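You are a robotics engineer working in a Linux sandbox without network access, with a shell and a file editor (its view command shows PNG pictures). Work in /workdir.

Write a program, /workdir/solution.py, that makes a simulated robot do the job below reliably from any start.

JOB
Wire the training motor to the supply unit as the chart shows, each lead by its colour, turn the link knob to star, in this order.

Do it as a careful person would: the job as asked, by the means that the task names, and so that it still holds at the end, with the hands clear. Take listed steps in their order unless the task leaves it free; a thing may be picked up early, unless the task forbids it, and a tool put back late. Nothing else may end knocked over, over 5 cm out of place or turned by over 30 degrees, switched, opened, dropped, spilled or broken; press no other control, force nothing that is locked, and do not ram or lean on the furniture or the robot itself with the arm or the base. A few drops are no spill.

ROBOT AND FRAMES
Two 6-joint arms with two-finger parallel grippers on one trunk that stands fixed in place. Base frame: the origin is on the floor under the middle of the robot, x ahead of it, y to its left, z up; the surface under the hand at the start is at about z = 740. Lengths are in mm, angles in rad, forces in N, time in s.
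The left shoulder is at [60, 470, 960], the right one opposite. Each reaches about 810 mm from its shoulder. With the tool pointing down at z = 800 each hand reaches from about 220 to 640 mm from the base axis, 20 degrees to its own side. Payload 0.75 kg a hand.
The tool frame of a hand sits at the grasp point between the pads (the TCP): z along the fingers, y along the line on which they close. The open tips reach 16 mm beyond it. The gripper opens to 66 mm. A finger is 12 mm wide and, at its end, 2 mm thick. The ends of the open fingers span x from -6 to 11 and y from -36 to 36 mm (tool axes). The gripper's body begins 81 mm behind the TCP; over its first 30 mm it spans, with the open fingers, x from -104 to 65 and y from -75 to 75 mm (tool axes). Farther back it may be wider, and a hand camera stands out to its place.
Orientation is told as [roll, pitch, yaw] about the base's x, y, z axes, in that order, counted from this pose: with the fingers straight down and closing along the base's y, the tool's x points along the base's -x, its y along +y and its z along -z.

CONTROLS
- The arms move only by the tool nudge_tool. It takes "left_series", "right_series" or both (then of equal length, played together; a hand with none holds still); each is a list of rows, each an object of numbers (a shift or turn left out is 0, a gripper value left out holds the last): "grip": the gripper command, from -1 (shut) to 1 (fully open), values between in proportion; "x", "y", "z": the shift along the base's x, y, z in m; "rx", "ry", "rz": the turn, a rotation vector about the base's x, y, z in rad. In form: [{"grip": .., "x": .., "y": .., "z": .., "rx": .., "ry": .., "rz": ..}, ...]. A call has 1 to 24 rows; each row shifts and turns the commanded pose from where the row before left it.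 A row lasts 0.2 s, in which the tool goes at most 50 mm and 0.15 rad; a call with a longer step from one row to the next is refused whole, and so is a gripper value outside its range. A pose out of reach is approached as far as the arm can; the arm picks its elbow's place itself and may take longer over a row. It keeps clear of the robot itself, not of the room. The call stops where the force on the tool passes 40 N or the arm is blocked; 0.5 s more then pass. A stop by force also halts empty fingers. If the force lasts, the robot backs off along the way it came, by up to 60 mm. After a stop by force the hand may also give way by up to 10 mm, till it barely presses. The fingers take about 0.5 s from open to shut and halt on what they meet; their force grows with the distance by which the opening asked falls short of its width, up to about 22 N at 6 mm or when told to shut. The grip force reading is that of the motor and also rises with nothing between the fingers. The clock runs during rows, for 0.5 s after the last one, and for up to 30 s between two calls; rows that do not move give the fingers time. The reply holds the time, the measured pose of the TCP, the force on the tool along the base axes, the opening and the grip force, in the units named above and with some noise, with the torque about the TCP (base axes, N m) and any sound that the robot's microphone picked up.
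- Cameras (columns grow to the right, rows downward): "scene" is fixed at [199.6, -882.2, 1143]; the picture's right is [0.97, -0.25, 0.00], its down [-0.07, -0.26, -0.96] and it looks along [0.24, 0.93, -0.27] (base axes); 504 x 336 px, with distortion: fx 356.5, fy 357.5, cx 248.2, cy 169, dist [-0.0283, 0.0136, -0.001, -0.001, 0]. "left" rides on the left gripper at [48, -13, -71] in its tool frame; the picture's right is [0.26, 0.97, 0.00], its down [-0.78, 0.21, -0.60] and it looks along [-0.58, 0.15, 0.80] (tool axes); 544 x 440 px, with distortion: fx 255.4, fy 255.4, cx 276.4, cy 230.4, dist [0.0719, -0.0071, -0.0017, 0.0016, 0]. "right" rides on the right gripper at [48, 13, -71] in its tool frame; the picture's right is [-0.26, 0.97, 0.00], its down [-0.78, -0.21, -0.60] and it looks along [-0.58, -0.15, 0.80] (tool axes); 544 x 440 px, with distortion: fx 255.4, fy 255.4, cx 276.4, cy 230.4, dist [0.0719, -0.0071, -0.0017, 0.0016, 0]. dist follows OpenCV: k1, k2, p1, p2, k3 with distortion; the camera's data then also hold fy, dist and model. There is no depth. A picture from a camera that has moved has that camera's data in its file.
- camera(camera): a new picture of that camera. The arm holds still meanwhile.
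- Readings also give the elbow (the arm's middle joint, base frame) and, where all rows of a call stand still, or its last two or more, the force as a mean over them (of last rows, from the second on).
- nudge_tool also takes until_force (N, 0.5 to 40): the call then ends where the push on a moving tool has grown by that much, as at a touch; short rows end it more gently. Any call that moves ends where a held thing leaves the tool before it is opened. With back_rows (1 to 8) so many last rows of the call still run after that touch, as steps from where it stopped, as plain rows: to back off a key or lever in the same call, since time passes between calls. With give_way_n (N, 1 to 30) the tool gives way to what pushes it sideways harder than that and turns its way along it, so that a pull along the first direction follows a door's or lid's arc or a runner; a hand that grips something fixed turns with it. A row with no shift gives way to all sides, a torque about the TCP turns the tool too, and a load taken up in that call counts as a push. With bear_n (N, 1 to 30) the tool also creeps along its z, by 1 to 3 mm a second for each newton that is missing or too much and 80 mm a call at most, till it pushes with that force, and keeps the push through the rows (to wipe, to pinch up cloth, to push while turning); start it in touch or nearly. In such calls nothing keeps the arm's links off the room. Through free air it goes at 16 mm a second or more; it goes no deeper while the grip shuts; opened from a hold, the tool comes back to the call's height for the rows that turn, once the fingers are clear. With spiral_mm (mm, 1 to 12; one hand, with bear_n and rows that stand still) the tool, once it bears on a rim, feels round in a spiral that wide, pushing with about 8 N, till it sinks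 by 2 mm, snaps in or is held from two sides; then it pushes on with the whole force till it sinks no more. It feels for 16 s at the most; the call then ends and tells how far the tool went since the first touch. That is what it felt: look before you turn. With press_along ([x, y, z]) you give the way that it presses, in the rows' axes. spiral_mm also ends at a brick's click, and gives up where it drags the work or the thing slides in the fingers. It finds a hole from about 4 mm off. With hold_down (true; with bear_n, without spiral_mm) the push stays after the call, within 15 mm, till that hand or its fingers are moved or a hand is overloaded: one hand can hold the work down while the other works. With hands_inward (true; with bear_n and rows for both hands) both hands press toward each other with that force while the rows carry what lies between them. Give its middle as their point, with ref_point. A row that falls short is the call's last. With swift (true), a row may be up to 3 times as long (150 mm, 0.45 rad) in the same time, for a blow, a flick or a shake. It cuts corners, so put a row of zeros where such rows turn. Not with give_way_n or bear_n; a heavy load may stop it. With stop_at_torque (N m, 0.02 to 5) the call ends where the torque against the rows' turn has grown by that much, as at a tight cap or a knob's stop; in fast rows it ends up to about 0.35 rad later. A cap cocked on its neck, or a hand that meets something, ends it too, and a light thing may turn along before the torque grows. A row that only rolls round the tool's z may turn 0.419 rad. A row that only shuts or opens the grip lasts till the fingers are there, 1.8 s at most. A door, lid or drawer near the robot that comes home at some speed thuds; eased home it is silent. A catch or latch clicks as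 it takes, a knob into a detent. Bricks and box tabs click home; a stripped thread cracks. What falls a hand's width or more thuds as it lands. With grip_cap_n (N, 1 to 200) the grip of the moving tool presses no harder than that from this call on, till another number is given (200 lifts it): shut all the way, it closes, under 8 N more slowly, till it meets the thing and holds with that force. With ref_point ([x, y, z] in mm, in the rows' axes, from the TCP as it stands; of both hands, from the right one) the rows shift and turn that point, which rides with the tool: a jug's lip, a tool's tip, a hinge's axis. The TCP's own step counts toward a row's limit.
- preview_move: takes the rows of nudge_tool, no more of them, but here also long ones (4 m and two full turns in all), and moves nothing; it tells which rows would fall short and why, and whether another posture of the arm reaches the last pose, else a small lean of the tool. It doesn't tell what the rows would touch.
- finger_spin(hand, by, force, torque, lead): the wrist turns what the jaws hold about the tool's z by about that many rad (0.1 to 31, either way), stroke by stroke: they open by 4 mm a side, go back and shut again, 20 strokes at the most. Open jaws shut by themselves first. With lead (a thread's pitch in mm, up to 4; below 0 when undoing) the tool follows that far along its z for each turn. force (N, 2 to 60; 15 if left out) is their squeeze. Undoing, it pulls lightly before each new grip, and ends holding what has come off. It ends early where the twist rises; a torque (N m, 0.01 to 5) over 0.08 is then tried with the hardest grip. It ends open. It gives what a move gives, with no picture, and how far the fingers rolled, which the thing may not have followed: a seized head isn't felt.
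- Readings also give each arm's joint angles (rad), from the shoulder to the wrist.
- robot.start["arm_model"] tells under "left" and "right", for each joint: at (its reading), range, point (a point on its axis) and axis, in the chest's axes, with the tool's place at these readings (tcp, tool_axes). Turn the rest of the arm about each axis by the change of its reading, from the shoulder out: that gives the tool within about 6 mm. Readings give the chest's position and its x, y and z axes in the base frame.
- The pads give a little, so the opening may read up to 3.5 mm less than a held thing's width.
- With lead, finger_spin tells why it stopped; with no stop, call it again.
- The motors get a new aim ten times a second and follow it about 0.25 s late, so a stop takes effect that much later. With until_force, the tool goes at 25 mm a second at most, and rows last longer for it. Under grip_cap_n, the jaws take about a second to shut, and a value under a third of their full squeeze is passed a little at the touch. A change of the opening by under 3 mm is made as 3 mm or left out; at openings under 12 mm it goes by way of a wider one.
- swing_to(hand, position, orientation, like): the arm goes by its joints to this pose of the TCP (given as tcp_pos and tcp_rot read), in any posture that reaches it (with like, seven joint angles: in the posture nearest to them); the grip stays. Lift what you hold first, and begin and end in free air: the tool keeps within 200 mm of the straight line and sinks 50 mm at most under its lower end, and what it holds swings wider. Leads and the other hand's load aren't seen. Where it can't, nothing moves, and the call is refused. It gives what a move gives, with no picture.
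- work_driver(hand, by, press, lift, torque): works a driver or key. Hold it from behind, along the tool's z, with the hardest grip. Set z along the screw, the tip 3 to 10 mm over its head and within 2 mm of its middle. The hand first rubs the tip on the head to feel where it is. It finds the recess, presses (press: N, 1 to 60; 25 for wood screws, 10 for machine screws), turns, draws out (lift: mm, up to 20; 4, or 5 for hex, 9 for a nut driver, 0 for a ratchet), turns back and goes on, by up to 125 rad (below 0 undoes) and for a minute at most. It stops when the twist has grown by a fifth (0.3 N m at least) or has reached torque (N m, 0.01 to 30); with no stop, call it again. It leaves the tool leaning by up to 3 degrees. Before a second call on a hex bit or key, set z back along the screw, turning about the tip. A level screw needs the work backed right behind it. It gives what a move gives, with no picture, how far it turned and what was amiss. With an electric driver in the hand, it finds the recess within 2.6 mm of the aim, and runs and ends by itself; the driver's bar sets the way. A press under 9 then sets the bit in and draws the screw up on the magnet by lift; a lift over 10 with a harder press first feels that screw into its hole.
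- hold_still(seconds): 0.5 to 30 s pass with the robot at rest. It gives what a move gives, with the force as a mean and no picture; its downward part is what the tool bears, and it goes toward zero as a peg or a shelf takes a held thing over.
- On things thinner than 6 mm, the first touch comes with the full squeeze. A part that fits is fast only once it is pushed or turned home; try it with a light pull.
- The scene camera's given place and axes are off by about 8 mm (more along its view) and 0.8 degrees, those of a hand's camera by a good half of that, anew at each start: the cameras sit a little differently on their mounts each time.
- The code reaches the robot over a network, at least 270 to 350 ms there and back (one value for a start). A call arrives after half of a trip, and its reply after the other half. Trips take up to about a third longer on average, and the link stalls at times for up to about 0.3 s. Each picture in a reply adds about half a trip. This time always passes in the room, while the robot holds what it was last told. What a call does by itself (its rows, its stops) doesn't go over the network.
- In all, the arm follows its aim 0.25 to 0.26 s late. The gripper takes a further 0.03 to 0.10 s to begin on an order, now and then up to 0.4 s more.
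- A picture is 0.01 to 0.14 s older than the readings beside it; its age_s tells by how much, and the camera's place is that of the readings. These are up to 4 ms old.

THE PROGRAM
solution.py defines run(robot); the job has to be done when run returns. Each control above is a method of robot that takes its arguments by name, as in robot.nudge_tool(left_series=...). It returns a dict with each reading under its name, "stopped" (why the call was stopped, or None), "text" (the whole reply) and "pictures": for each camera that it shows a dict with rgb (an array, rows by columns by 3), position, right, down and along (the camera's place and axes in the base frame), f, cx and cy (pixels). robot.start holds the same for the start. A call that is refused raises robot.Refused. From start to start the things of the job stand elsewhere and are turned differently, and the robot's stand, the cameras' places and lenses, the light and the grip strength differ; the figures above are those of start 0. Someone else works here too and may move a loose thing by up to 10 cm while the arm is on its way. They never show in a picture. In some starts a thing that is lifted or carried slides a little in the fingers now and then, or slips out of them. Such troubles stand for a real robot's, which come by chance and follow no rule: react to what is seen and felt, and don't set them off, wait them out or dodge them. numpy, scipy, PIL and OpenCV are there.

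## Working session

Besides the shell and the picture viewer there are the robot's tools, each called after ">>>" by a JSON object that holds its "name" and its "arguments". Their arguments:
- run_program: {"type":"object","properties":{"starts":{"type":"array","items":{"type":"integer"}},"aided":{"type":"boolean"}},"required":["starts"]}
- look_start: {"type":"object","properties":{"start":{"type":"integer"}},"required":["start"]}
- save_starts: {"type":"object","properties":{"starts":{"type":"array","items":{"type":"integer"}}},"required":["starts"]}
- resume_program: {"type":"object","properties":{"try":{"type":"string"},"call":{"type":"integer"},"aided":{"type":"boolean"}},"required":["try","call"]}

Start 0 reads:
time_s: 0.0
left_tcp_pos: [278.8, 76.8, 1101.3]
left_tcp_rot: [0.019, 0.01, -0.003]
left_contact_force: [0.8, -0.6, 0.4]
left_moment: [-0.02, -0.06, 0.0]
left_gripper_width: 66.1
left_finger_force: 0.0
left_joint angles: [1.063, 0.38, 0.0, 0.906, 0.002, 1.878, 1.058]
left_elbow: [141.1, 324.9, 1216.9]
right_tcp_pos: [304.0, -181.1, 1120.2]
right_tcp_rot: [-0.016, 0.012, 0.002]
right_contact_force: [0.2, 0.3, 0.3]
right_moment: [-0.05, 0.02, 0.03]
right_gripper_width: 66.1
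right_finger_force: 0.1
right_joint angles: [0.869, 0.101, 0.0, 1.241, 0.0, 1.819, 0.866]
right_elbow: [117.8, -400.9, 1251.8]
chest position: [0.1, 0.0, 959.9]
chest axes: [[1.0, 0.0, 0.0], [0.0, 1.0, 0.0], [0.0, 0.0, 1.0]]
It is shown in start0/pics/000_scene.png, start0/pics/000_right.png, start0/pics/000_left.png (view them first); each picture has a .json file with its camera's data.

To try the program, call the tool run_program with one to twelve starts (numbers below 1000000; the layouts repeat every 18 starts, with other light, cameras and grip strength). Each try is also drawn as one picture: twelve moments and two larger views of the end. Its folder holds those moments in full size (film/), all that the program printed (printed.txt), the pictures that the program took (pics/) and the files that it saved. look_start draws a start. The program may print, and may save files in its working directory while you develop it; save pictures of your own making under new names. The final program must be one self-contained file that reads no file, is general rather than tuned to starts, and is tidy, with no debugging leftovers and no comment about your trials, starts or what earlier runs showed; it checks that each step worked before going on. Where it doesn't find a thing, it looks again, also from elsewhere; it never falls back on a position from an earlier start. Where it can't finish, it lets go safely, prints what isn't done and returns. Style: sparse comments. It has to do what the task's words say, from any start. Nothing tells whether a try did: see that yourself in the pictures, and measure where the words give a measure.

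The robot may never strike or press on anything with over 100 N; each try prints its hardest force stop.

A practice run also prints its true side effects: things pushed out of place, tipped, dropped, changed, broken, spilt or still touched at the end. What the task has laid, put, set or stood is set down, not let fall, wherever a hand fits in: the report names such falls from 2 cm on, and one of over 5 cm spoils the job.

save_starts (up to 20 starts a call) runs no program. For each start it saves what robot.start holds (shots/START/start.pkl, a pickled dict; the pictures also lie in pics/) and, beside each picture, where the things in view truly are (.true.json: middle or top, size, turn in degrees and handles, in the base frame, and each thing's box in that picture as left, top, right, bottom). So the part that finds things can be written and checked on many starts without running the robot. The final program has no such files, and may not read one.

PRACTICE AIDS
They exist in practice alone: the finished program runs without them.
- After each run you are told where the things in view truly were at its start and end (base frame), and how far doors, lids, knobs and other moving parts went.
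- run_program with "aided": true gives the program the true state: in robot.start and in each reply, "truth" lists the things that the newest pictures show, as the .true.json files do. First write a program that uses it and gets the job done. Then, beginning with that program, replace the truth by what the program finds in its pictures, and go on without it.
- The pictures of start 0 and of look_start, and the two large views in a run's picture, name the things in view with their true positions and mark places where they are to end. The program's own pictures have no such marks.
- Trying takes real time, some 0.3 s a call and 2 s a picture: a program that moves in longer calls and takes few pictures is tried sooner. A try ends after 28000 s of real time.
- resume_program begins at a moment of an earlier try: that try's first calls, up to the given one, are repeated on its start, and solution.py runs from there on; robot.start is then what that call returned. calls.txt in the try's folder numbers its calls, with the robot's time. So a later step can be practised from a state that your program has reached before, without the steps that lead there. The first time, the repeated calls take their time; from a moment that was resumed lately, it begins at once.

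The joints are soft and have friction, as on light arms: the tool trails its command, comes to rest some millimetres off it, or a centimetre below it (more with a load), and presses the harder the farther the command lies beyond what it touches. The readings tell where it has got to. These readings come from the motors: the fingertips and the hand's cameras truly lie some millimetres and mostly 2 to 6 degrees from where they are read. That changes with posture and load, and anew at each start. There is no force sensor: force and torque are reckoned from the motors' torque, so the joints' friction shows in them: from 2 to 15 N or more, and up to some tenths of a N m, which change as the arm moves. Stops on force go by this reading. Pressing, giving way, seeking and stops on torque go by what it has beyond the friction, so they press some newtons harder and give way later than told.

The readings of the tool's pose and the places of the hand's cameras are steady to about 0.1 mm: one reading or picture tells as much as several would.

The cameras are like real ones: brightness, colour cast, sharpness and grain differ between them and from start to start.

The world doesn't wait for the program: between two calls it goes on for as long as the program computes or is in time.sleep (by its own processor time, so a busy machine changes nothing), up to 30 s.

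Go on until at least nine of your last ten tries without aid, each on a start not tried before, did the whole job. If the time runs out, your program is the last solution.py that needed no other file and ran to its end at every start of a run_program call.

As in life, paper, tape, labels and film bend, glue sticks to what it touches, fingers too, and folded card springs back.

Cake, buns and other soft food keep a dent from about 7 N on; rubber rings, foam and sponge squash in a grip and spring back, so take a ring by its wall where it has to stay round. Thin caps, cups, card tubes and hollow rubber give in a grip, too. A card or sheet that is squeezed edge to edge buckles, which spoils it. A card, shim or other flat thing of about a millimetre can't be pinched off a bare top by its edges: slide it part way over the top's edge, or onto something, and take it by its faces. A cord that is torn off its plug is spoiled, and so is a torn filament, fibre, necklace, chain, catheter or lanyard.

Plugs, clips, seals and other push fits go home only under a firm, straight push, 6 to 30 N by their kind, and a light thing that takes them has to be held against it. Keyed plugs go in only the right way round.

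```bash
cd /workdir; ls -laR . | head -50; cat start0/pics/*.json; nproc; free -g; python3 -c "import cv2, scipy, numpy; print(cv2.__version__, scipy.__version__, numpy.__version__)"; pip list 2>/dev/null
```

```text
.:
total 16
drwxr-xr-x  4 agent agent 4096 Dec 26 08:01 .
drwxr-xr-x 22 root  root  4096 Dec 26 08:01 ..
drwxr-xr-x  2 agent agent 4096 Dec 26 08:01 pics
drwxr-xr-x  3 agent agent 4096 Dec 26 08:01 start0

./pics:
total 8
drwxr-xr-x 2 agent agent 4096 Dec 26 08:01 .
drwxr-xr-x 4 agent agent 4096 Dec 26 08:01 ..

./start0:
total 12
drwxr-xr-x 3 agent agent 4096 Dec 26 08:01 .
drwxr-xr-x 4 agent agent 4096 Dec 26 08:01 ..
drwxr-xr-x 2 agent agent 4096 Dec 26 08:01 pics

./start0/pics:
total 924
drwxr-xr-x 2 agent agent   4096 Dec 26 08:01 .
drwxr-xr-x 3 agent agent   4096 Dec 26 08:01 ..
-rw-r--r-- 1 agent agent    274 Jan  1  1970 000_left.json
-rw-r--r-- 1 agent agent 321944 Jan  1  1970 000_left.png
-rw-r--r-- 1 agent agent    278 Jan  1  1970 000_right.json
-rw-r--r-- 1 agent agent 333449 Jan  1  1970 000_right.png
-rw-r--r-- 1 agent agent    275 Jan  1  1970 000_scene.json
-rw-r--r-- 1 agent agent 262710 Jan  1  1970 000_scene.png
{"position": [232.0, 62.1, 1171.6], "right": [-0.2521, 0.9674, 0.0231], "down": [0.7839, 0.1901, 0.5911], "along": [0.5674, 0.1671, -0.8062], "f": 255.4, "cx": 276.4, "cy": 230.4, "fy": 255.4, "dist": [0.0719, -0.0071, -0.0017, 0.0016, 0], "model": "radial", "age_s": 0.096}{"position": [258.1, -168.0, 1191.8], "right": [0.2533, 0.9673, -0.0168], "down": [0.7847, -0.1953, 0.5883], "along": [0.5658, -0.1621, -0.8085], "f": 255.4, "cx": 276.4, "cy": 230.4, "fy": 255.4, "dist": [0.0719, -0.0071, -0.0017, 0.0016, 0], "model": "radial", "age_s": 0.099}{"position": [199.6, -882.2, 1143.0], "right": [0.9692, -0.2464, 0.0], "down": [-0.0662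, -0.2602, -0.9633], "along": [0.2374, 0.9336, -0.2685], "f": 356.5, "cx": 248.2, "cy": 169.0, "fy": 357.5, "dist": [-0.0283, 0.0136, -0.001, -0.001, 0], "model": "radial", "age_s": 0.108}2
               total        used        free      shared  buff/cache   available
Mem:               3           0           3           0           0           3
Swap:              0           0           0
4.12.0 1.16.1 2.3.5
```

View /workdir/start0/pics/000_scene.png

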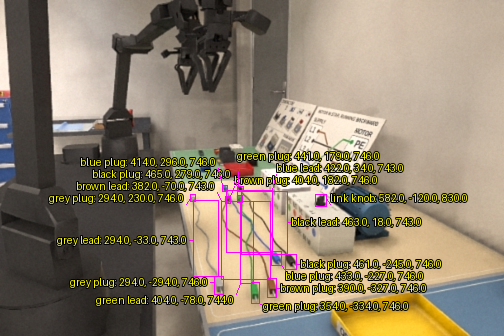

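View /workdir/start0/pics/000_right.png

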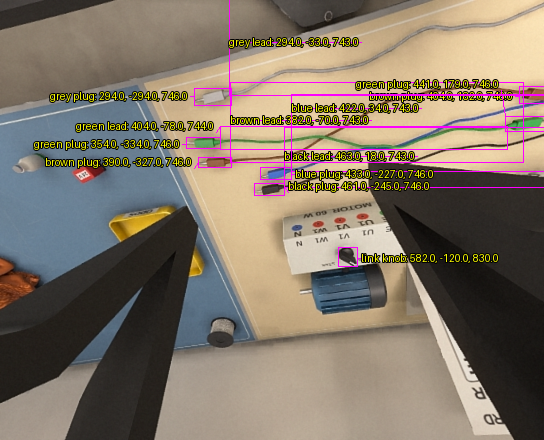

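View /workdir/start0/pics/000_left.png

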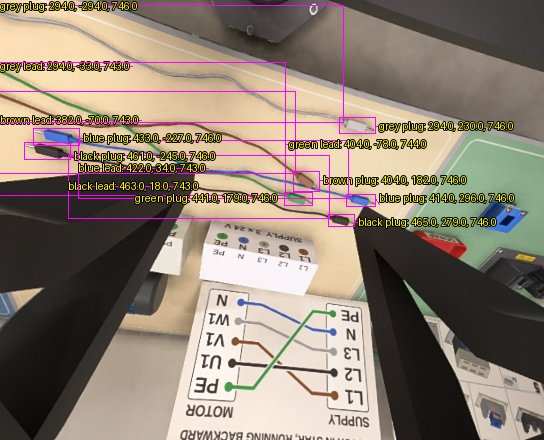

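>>> {"name": "save_starts", "arguments": {"starts": [0,1,2,3,4,5,6,7,8,9,10,11,12,13,14,15,16,17]}}

```text
shots/0: start.pkl, pics/000_scene.true.json, pics/000_right.true.json, pics/000_left.true.json
shots/1: start.pkl, pics/000_scene.true.json, pics/000_right.true.json, pics/000_left.true.json
shots/2: start.pkl, pics/000_scene.true.json, pics/000_right.true.json, pics/000_left.true.json
shots/3: start.pkl, pics/000_scene.true.json, pics/000_right.true.json, pics/000_left.true.json
shots/4: start.pkl, pics/000_scene.true.json, pics/000_right.true.json, pics/000_left.true.json
shots/5: start.pkl, pics/000_scene.true.json, pics/000_right.true.json, pics/000_left.true.json
shots/6: start.pkl, pics/000_scene.true.json, pics/000_right.true.json, pics/000_left.true.json
shots/7: start.pkl, pics/000_scene.true.json, pics/000_right.true.json, pics/000_left.true.json
shots/8: start.pkl, pics/000_scene.true.json, pics/000_right.true.json, pics/000_left.true.json
shots/9: start.pkl, pics/000_scene.true.json, pics/000_right.true.json, pics/000_left.true.json
shots/10: start.pkl, pics/000_scene.true.json, pics/000_right.true.json, pics/000_left.true.json
shots/11: start.pkl, pics/000_scene.true.json, pics/000_right.true.json, pics/000_left.true.json
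shots/12: start.pkl, pics/000_scene.true.json, pics/000_right.true.json, pics/000_left.true.json
shots/13: start.pkl, pics/000_scene.true.json, pics/000_right.true.json, pics/000_left.true.json
shots/14: start.pkl, pics/000_scene.true.json, pics/000_right.true.json, pics/000_left.true.json
shots/15: start.pkl, pics/000_scene.true.json, pics/000_right.true.json, pics/000_left.true.json
shots/16: start.pkl, pics/000_scene.true.json, pics/000_right.true.json, pics/000_left.true.json
shots/17: start.pkl, pics/000_scene.true.json, pics/000_right.true.json, pics/000_left.true.json
```

>>> {"name": "look_start", "arguments": {"start": 1}}

```text
time_s: 0.0
left_tcp_pos: [282.0, 64.5, 1056.4]
left_tcp_rot: [0.019, 0.012, -0.003]
left_contact_force: [-0.8, -0.3, -0.1]
left_moment: [0.02, 0.01, -0.01]
left_gripper_width: 66.0
left_finger_force: 0.0
left_joint angles: [1.07, 0.393, 0.0, 1.038, 0.002, 1.733, 1.065]
left_elbow: [142.0, 320.9, 1214.0]
right_tcp_pos: [309.2, -172.3, 1058.1]
right_tcp_rot: [-0.016, 0.014, 0.002]
right_contact_force: [0.0, 0.3, 0.4]
right_moment: [-0.04, 0.02, -0.01]
right_gripper_width: 66.0
right_finger_force: 0.1
right_joint angles: [0.874, 0.112, 0.0, 1.438, 0.0, 1.613, 0.871]
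right_elbow: [119.0, -399.0, 1252.0]
chest position: [0.2, -0.1, 960.0]
chest axes: [[1.0, 0.0, 0.0], [0.0, 1.0, 0.0], [0.0, 0.0, 1.0]]
pictures: runs/002_start1/pics/000_scene.png, runs/002_start1/pics/000_right.png, runs/002_start1/pics/000_left.png
```

```bash
cd /workdir; ls -R shots/0; python3 -c "
import json
for c in ['scene','left','right']:
    print(c); d=json.load(open(f'shots/0/pics/000_{c}.true.json'))
    print(json.dumps(d)[:5000])
import pickle
s=pickle.load(open('shots/0/start.pkl','rb'))
for k,v in s.items():
    if k!='pictures': print(k, v)
print({k:(v if k!='rgb' else v.shape) for k,v in s['pictures']['left'].items()})
"
```

```text
shots/0:
pics
start.pkl

shots/0/pics:
000_left.json
000_left.png
000_left.true.json
000_right.json
000_right.png
000_right.true.json
000_scene.json
000_scene.png
000_scene.true.json
scene
{"time_s": 0.0, "things": [{"name": "brown lead", "centre": [382.0, -70.0, 743.0], "corners": [[393.0, 152.0, 746.0], [394.0, -296.0, 746.0], [394.0, -296.0, 746.0], [393.0, 152.0, 746.0]], "top_z": 746.0, "box": [221, 201, 270, 279]}, {"name": "brown plug", "centre": [404.0, 182.0, 746.0], "size": [13.0, 13.0, 48.0], "yaw": -11.0, "tilt": 90, "foot_top_z": [740.0, 753.0], "box": [225, 196, 230, 203]}, {"name": "brown plug", "centre": [390.0, -327.0, 746.0], "size": [13.0, 13.0, 48.0], "yaw": 40.0, "tilt": 90, "foot_top_z": [740.0, 753.0], "box": [267, 278, 276, 297]}, {"name": "black lead", "centre": [463.0, 18.0, 743.0], "corners": [[465.0, 247.0, 746.0], [461.0, -213.0, 746.0], [461.0, -213.0, 746.0], [465.0, 247.0, 746.0]], "top_z": 746.0, "box": [241, 191, 287, 254]}, {"name": "black plug", "centre": [465.0, 279.0, 746.0], "size": [13.0, 13.0, 48.0], "yaw": 46.0, "tilt": 90, "foot_top_z": [740.0, 753.0], "box": [237, 186, 243, 191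]}, {"name": "black plug", "centre": [461.0, -245.0, 746.0], "size": [13.0, 13.0, 48.0], "yaw": 55.0, "tilt": 90, "foot_top_z": [740.0, 753.0], "box": [285, 254, 296, 269]}, {"name": "grey lead", "centre": [294.0, -33.0, 743.0], "corners": [[294.0, 198.0, 746.0], [294.0, -262.0, 746.0], [294.0, -262.0, 746.0], [294.0, 198.0, 746.0]], "top_z": 746.0, "box": [193, 200, 218, 276]}, {"name": "grey plug", "centre": [294.0, 230.0, 746.0], "size": [13.0, 13.0, 48.0], "yaw": 50.0, "tilt": 90, "foot_top_z": [740.0, 753.0], "box": [190, 194, 195, 201]}, {"name": "grey plug", "centre": [294.0, -294.0, 746.0], "size": [13.0, 13.0, 48.0], "yaw": 46.0, "tilt": 90, "foot_top_z": [740.0, 753.0], "box": [214, 276, 223, 294]}, {"name": "blue lead", "centre": [422.0, 34.0, 743.0], "corners": [[414.0, 264.0, 746.0], [432.0, -195.0, 746.0], [432.0, -195.0, 746.0], [414.0, 264.0, 746.0]], "top_z": 746.0, "box": [226, 190, 272, 252]}, {"name": "blue plug", "centre": [414.0, 296.0, 746.0], "size": [13.0, 13.0, 48.0], "yaw": 80.0, "tilt": 90, "foot_top_z": [740.0, 753.0], "box": [222, 185, 227, 191]}, {"name": "blue plug", "centre": [433.0, -227.0, 746.0], "size": [13.0, 13.0, 48.0], "yaw": 91.0, "tilt": 90, "foot_top_z": [740.0, 753.0], "box": [271, 251, 281, 265]}, {"name": "green lead", "centre": [404.0, -78.0, 744.0], "corners": [[359.0, -302.0, 746.0], [359.0, -302.0, 746.0], [438.0, 147.0, 746.0], [438.0, 147.0, 746.0]], "top_z": 746.0, "box": [240, 201, 253, 283]}, {"name": "green plug", "centre": [441.0, 179.0, 746.0], "size": [13.0, 13.0, 48.0], "yaw": 155.0, "tilt": 90, "foot_top_z": [740.0, 753.0], "box": [237, 195, 242, 202]}, {"name": "green plug", "centre": [354.0, -334.0, 746.0], "size": [13.0, 13.0, 48.0], "yaw": -29.0, "tilt": 90, "foot_top_z": [740.0, 753.0], "box": [251, 282,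 259, 303]}, {"name": "link knob", "centre": [582.0, -120.0, 830.0], "handles": [[582.0, -120.0, 835.0]], "moves": "turns", "axis": [0.0, 0.0, -1.0], "pivot": [582.0, -120.0, 820.0], "now": -45.0, "shut_open": [-45.0, 45.0], "box": [315, 194, 326, 206]}]}
left
{"time_s": 0.0, "things": [{"name": "brown lead", "centre": [382.0, -70.0, 743.0], "corners": [[393.0, 152.0, 746.0], [394.0, -296.0, 746.0], [394.0, -296.0, 746.0], [393.0, 152.0, 746.0]], "top_z": 746.0, "box": [-13, 91, 295, 173]}, {"name": "brown plug", "centre": [404.0, 182.0, 746.0], "size": [13.0, 13.0, 48.0], "yaw": -11.0, "tilt": 90, "foot_top_z": [740.0, 753.0], "box": [293, 171, 319, 191]}, {"name": "brown plug", "centre": [390.0, -327.0, 746.0], "size": [13.0, 13.0, 48.0], "yaw": 40.0, "tilt": 90, "foot_top_z": [740.0, 753.0]}, {"name": "black lead", "centre": [463.0, 18.0, 743.0], "corners": [[465.0, 247.0, 746.0], [461.0, -213.0, 746.0], [461.0, -213.0, 746.0], [465.0, 247.0, 746.0]], "top_z": 746.0, "box": [68, 155, 329, 218]}, {"name": "black plug", "centre": [465.0, 279.0, 746.0], "size": [13.0, 13.0, 48.0], "yaw": 46.0, "tilt": 90, "foot_top_z": [740.0, 753.0], "box": [328, 214, 354, 226]}, {"name": "black plug", "centre": [461.0, -245.0, 746.0], "size": [13.0, 13.0, 48.0], "yaw": 55.0, "tilt": 90, "foot_top_z": [740.0, 753.0], "box": [24, 142, 70, 159]}, {"name": "grey lead", "centre": [294.0, -33.0, 743.0], "corners": [[294.0, 198.0, 746.0], [294.0, -262.0, 746.0], [294.0, -262.0, 746.0], [294.0, 198.0, 746.0]], "top_z": 746.0, "box": [-14, 5, 343, 122]}, {"name": "grey plug", "centre": [294.0, 230.0, 746.0], "size": [13.0, 13.0, 48.0], "yaw": 50.0, "tilt": 90, "foot_top_z": [740.0, 753.0], "box": [339, 117, 375, 133]}, {"name": "grey plug", "centre": [294.0, -294.0, 746.0], "size": [13.0, 13.0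, 48.0], "yaw": 46.0, "tilt": 90, "foot_top_z": [740.0, 753.0], "box": [-21, -2, -11, 11]}, {"name": "blue lead", "centre": [422.0, 34.0, 743.0], "corners": [[414.0, 264.0, 746.0], [432.0, -195.0, 746.0], [432.0, -195.0, 746.0], [414.0, 264.0, 746.0]], "top_z": 746.0, "box": [78, 140, 348, 198]}, {"name": "blue plug", "centre": [414.0, 296.0, 746.0], "size": [13.0, 13.0, 48.0], "yaw": 80.0, "tilt": 90, "foot_top_z": [740.0, 753.0], "box": [346, 194, 375, 206]}, {"name": "blue plug", "centre": [433.0, -227.0, 746.0], "size": [13.0, 13.0, 48.0], "yaw": 91.0, "tilt": 90, "foot_top_z": [740.0, 753.0], "box": [33, 128, 79, 145]}, {"name": "green lead", "centre": [404.0, -78.0, 744.0], "corners": [[359.0, -302.0, 746.0], [359.0, -302.0, 746.0], [438.0, 147.0, 746.0], [438.0, 147.0, 746.0]], "top_z": 746.0, "box": [-17, 62, 285, 195]}, {"name": "green plug", "centre": [441.0, 179.0, 746.0], "size": [13.0, 13.0, 48.0], "yaw": 155.0, "tilt": 90, "foot_top_z": [740.0, 753.0], "box": [284, 192, 312, 205]}, {"name": "green plug", "centre": [354.0, -334.0, 746.0], "size": [13.0, 13.0, 48.0], "yaw": -29.0, "tilt": 90, "foot_top_z": [740.0, 753.0]}, {"name": "link knob", "centre": [582.0, -120.0, 830.0], "handles": [[582.0, -120.0, 835.0]], "moves": "turns", "axis": [0.0, 0.0, -1.0], "pivot": [582.0, -120.0, 820.0], "now": -45.0, "shut_open": [-45.0, 45.0]}]}
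right
{"time_s": 0.0, "things": [{"name": "brown lead", "centre": [382.0, -70.0, 743.0], "corners": [[393.0, 152.0, 746.0], [394.0, -296.0, 746.0], [394.0, -296.0, 746.0], [393.0, 152.0, 746.0]], "top_z": 746.0, "box": [230, 82, 523, 162]}, {"name": "brown plug", "centre": [404.0, 182.0, 746.0], "size": [13.0, 13.0, 48.0], "yaw": -11.0, "tilt": 90, "foot_top_z": [740.0, 753.0], "box": [519, 86, 563, 103]}, {"name": "brown plug", "centre": [390.0, -327.0, 746.0], "size": [13.0, 13.0, 48.0], "yaw": 40.0, "tilt": 90, "foot_top_z": [740.0, 753.0], "box": [198, 157, 231, 167]}, {"name": "black lead", "centre": [463.0, 18.0, 743.0], "corners": [[465.0, 247.0, 746.0], [461.0, -213.0, 746.0], [461.0, -213.0, 746.0], [465.0, 247.0, 746.0]], "top_z": 746.0, "box": [284, 127, 569, 187]}, {"name": "black plug", "centre": [465.0, 279.0, 746.0], "size": [13.0, 13.0, 48.0], "yaw": 46.0, "tilt": 90, "foot_top_z": [740.0, 753.0]}, {"name": "black plug", "centre": [461.0, -245.0, 746.0], "size": [13.0, 13.0, 48.0], "yaw": 55.0, "tilt": 90, "foot_top_z": [740.0, 753.0], "box": [254, 183, 284, 195]}, {"name": "grey lead", "centre": [294.0, -33.0, 743.0], "corners": [[294.0, 198.0, 746.0], [294.0, -262.0, 746.0], [294.0, -262.0, 746.0], [294.0, 198.0, 746.0]], "top_z": 746.0, "box": [229, -13, 578, 95]}, {"name": "grey plug", "centre": [294.0, 230.0, 746.0], "size": [13.0, 13.0, 48.0], "yaw": 50.0, "tilt": 90, "foot_top_z": [740.0, 753.0]}, {"name": "grey plug", "centre": [294.0, -294.0, 746.0], "size": [13.0, 13.0, 48.0], "yaw": 46.0, "tilt": 90, "foot_top_z": [740.0, 753.0], "box": [194, 88, 231, 105]}, {"name": "blue lead", "centre": [422.0, 34.0, 743.0], "corners": [[414.0, 264.0, 746.0], [432.0, -195.0, 746.0], [432.0, -195.0, 746.0], [414.0, 264.0, 746.0]], "top_z": 746.0, "box": [291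, 94, 571, 171]}, {"name": "blue plug", "centre": [414.0, 296.0, 746.0], "size": [13.0, 13.0, 48.0], "yaw": 80.0, "tilt": 90, "foot_top_z": [740.0, 753.0]}, {"name": "blue plug", "centre": [433.0, -227.0, 746.0], "size": [13.0, 13.0, 48.0], "yaw": 91.0, "tilt": 90, "foot_top_z": [740.0, 753.0], "box": [260, 167, 291, 179]}, {"name": "green lead", "centre": [404.0, -78.0, 744.0], "corners": [[359.0, -302.0, 746.0], [359.0, -302.0, 746.0], [438.0, 147.0, 746.0], [438.0, 147.0, 746.0]], "top_z": 746.0, "box": [220, 126, 507, 149]}, {"name": "green plug", "centre": [441.0, 179.0, 746.0], "size": [13.0, 13.0, 48.0], "yaw": 155.0, "tilt": 90, "foot_top_z": [740.0, 753.0], "box": [505, 116, 552, 131]}, {"name": "green plug", "centre": [354.0, -334.0, 746.0], "size": [13.0, 13.0, 48.0], "yaw": -29.0, "tilt": 90, "foot_top_z": [740.0, 753.0], "box": [186, 137, 220, 148]}, {"name": "link knob", "centre": [582.0, -120.0, 830.0], "handles": [[582.0, -120.0, 835.0]], "moves": "turns", "axis": [0.0, 0.0, -1.0], "pivot": [582.0, -120.0, 820.0], "now": -45.0, "shut_open": [-45.0, 45.0], "box": [338, 247, 357, 266]}]}
stopped None
text time_s: 0.0
left_tcp_pos: [278.8, 76.8, 1101.3]
left_tcp_rot: [0.019, 0.01, -0.003]
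left_contact_force: [0.8, -0.6, 0.4]
left_moment: [-0.02, -0.06, 0.0]
left_gripper_width: 66.1
left_finger_force: 0.0
left_joint angles: [1.063, 0.38, 0.0, 0.906, 0.002, 1.878, 1.058]
left_elbow: [141.1, 324.9, 1216.9]
right_tcp_pos: [304.0, -181.1, 1120.2]
right_tcp_rot: [-0.016, 0.012, 0.002]
right_contact_force: [0.2, 0.3, 0.3]
right_moment: [-0.05, 0.02, 0.03]
right_gripper_width: 66.1
right_finger_force: 0.1
right_joint angles: [0.869, 0.101, 0.0, 1.241, 0.0, 1.819, 0.866]
right_elbow: [117.8, -400.9, 1251.8]
chest position: [0.1, 0.0, 959.9]
chest axes: [[1.0, 0.0, 0.0], [0.0, 1.0, 0.0], [0.0, 0.0, 1.0]]
time_s 0.0
left_tcp_pos [278.8, 76.8, 1101.3]
left_tcp_rot [0.019, 0.01, -0.003]
left_contact_force [0.8, -0.6, 0.4]
left_moment [-0.02, -0.06, 0.0]
left_gripper_width 66.1
left_finger_force 0.0
left_joint angles [1.063, 0.38, 0.0, 0.906, 0.002, 1.878, 1.058]
left_elbow [141.1, 324.9, 1216.9]
right_tcp_pos [304.0, -181.1, 1120.2]
right_tcp_rot [-0.016, 0.012, 0.002]
right_contact_force [0.2, 0.3, 0.3]
right_moment [-0.05, 0.02, 0.03]
right_gripper_width 66.1
right_finger_force 0.1
right_joint angles [0.869, 0.101, 0.0, 1.241, 0.0, 1.819, 0.866]
right_elbow [117.8, -400.9, 1251.8]
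chest position [0.1, 0.0, 959.9]
chest axes [[1.0, 0.0, 0.0], [0.0, 1.0, 0.0], [0.0, 0.0, 1.0]]
arm_model {'left': {'at': [1.06221, 0.37961, 0.0, 0.906, 0.00122, 1.8785, 1.05784], 'range': [[-3.05433, 3.05433], [-1.81514, 1.22173], [0.0, 0.0], [0.03491, 3.10669], [-3.05433, 3.05433], [-1.8326, 2.19911], [-3.05433, 3.05433]], 'point': [[60.0, 470.0, -48.1], [60.0, 470.0, 0.0], [60.0, 470.0, 0.0], [141.1, 324.6, 256.6], [234.5, 156.9, 312.8], [281.2, 73.1, 341.0], [280.0, 75.1, 236.3]], 'axis': [[0.0, 0.0, -1.0], [0.8734, 0.4869, 0.0], [0.0, 0.0, 0.0], [0.8734, 0.4869, 0.0], [-0.4673, 0.8382, -0.2814], [0.8736, 0.4866, -0.0011], [0.012, -0.0191, 0.9997]], 'slides': [False, False, False, False, False, False, False], 'tcp': [278.9, 77.0, 141.3], 'tool_axes': [[-0.9999, 0.0039, 0.0112], [0.0041, 0.9998, 0.0191], [-0.0112, 0.0191, -0.9998]]}, 'right': {'at': [0.86917, 0.1021, 0.0, 1.24128, 0.00052, 1.81881, 0.86621], 'range': [[-3.05433, 3.05433], [-1.81514, 1.22173], [0.0, 0.0], [0.03491, 3.10669], [-3.05433, 3.05433], [-1.8326, 2.19911], [-3.05433, 3.05433]], 'point': [[60.0, -470.0, -48.0], [60.0, -470.0, 0.0], [60.0, -470.0, 0.0], [118.0, -401.4, 292.4], [243.7, -252.6, 337.5], [306.6, -178.2, 360.0], [305.2, -179.8, 255.3]], 'axis': [[0.0, 0.0, 1.0], [-0.7638, 0.6454, 0.0], [0.0, 0.0, 0.0], [-0.7638, 0.6454, 0.0], [0.6288, 0.7441, 0.2255], [-0.7639, 0.6453, 0.0005], [-0.0136, -0.0153, -0.9998]], 'slides': [False, False, False, False, False, False, False], 'tcp': [303.9, -181.2, 160.3], 'tool_axes': [[-0.9999, -0.0023, 0.0129], [-0.0025, 0.9999, -0.0153], [-0.0128, -0.0153, -0.9998]]}}
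{'position': array([ 232. ,   62.1, 1171.6]), 'right': array([-0.2521,  0.9674,  0.0231]), 'down': array([0.7839, 0.1901, 0.5911]), 'along': array([ 0.5674,  0.1671, -0.8062]), 'f': 255.4, 'cx': 276.4, 'cy': 230.4, 'fy': 255.4, 'dist': array([ 0.0719, -0.0071, -0.0017,  0.0016,  0.    ]), 'model': 'radial', 'age_s': 0.096, 'rgb': (440, 544, 3)}
```

```bash
cd /workdir; mkdir -p v; cat > mont.py <<'E'
import sys, cv2, numpy as np
def mont(ims, cols, scale=1.0):
    ims=[cv2.resize(i,None,fx=scale,fy=scale,interpolation=cv2.INTER_CUBIC if scale>1 else cv2.INTER_AREA) for i in ims]
    h=max(i.shape[0] for i in ims); w=max(i.shape[1] for i in ims)
    rows=(len(ims)+cols-1)//cols
    o=np.zeros((rows*h,cols*w,3),np.uint8)
    for k,i in enumerate(ims):
        if i.ndim==2: i=cv2.cvtColor(i,cv2.COLOR_GRAY2BGR)
        o[(k//cols)*h:(k//cols)*h+i.shape[0],(k%cols)*w:(k%cols)*w+i.shape[1]]=i
    return o
if __name__=='__main__':
    out=sys.argv[1]; cols=int(sys.argv[2]); sc=float(sys.argv[3])
    cv2.imwrite(out,mont([cv2.imread(f) for f in sys.argv[4:]],cols,sc))
E
python3 mont.py v/a.png 3 1 shots/{0,1,2,3,4,5,6,7,8}/pics/000_scene.png
python3 mont.py v/b.png 3 1 shots/{0,1,2,3,4,5,6,7,8}/pics/000_left.png
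python3 mont.py v/c.png 3 1 shots/{0,1,2,3,4,5,6,7,8}/pics/000_right.png
```

```text
(no output)
```

View /workdir/v/a.png

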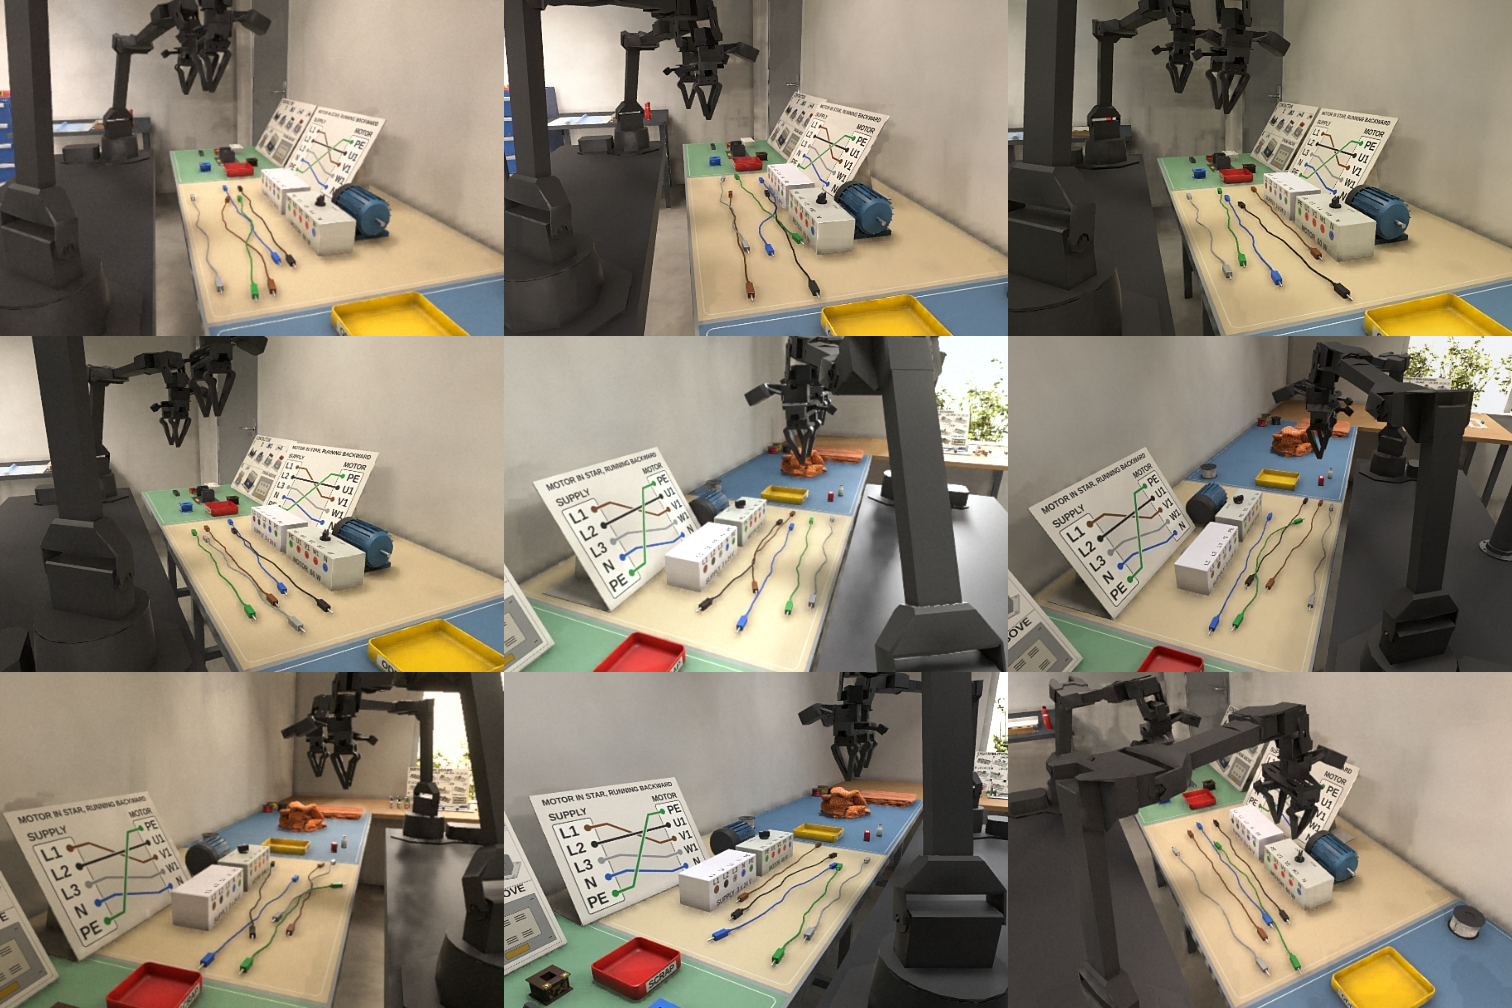

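View /workdir/v/b.png

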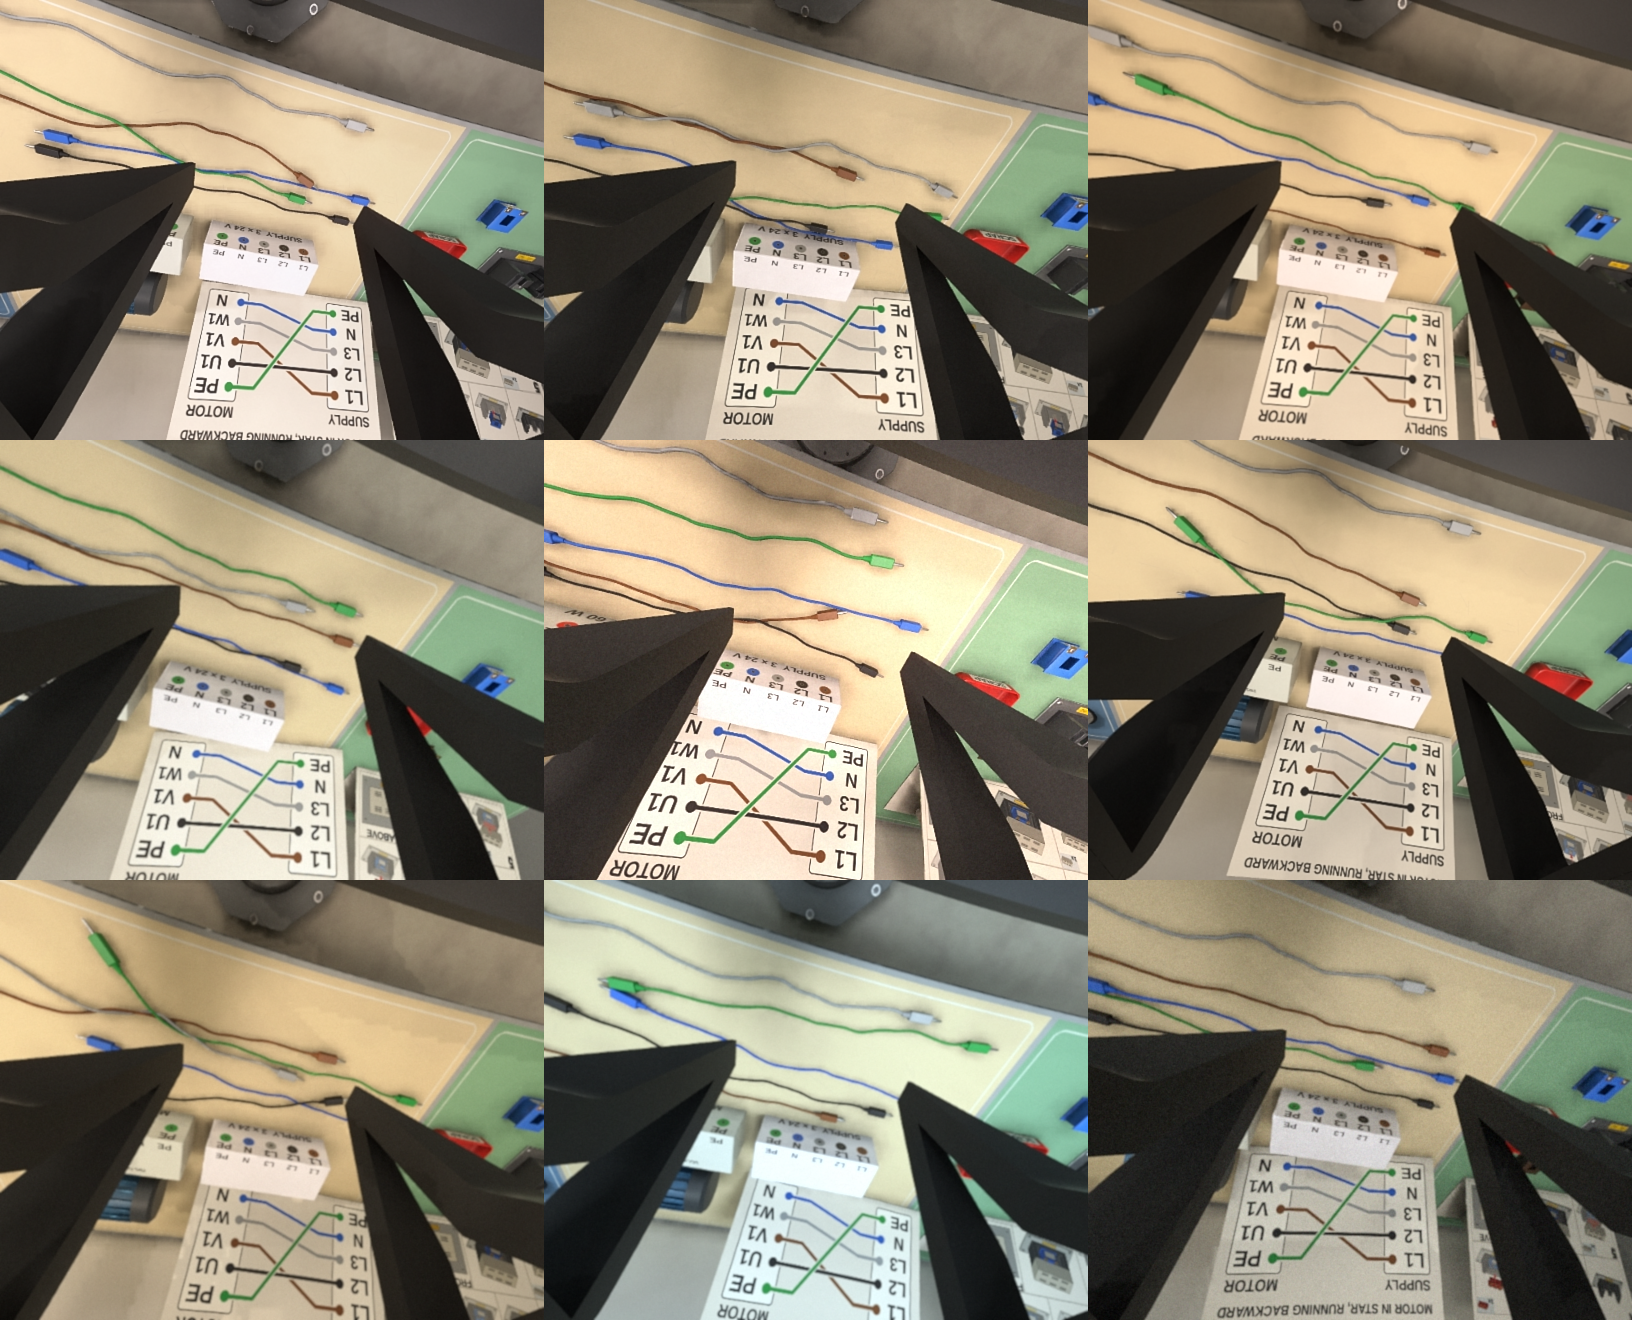

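```bash
cd /workdir; python3 mont.py v/a.png 3 1 shots/{9,10,11,12,13,14,15,16,17}/pics/000_scene.png
python3 mont.py v/b.png 3 1 shots/{9,10,11,12,13,14,15,16,17}/pics/000_left.png
```

```text
(no output)
```

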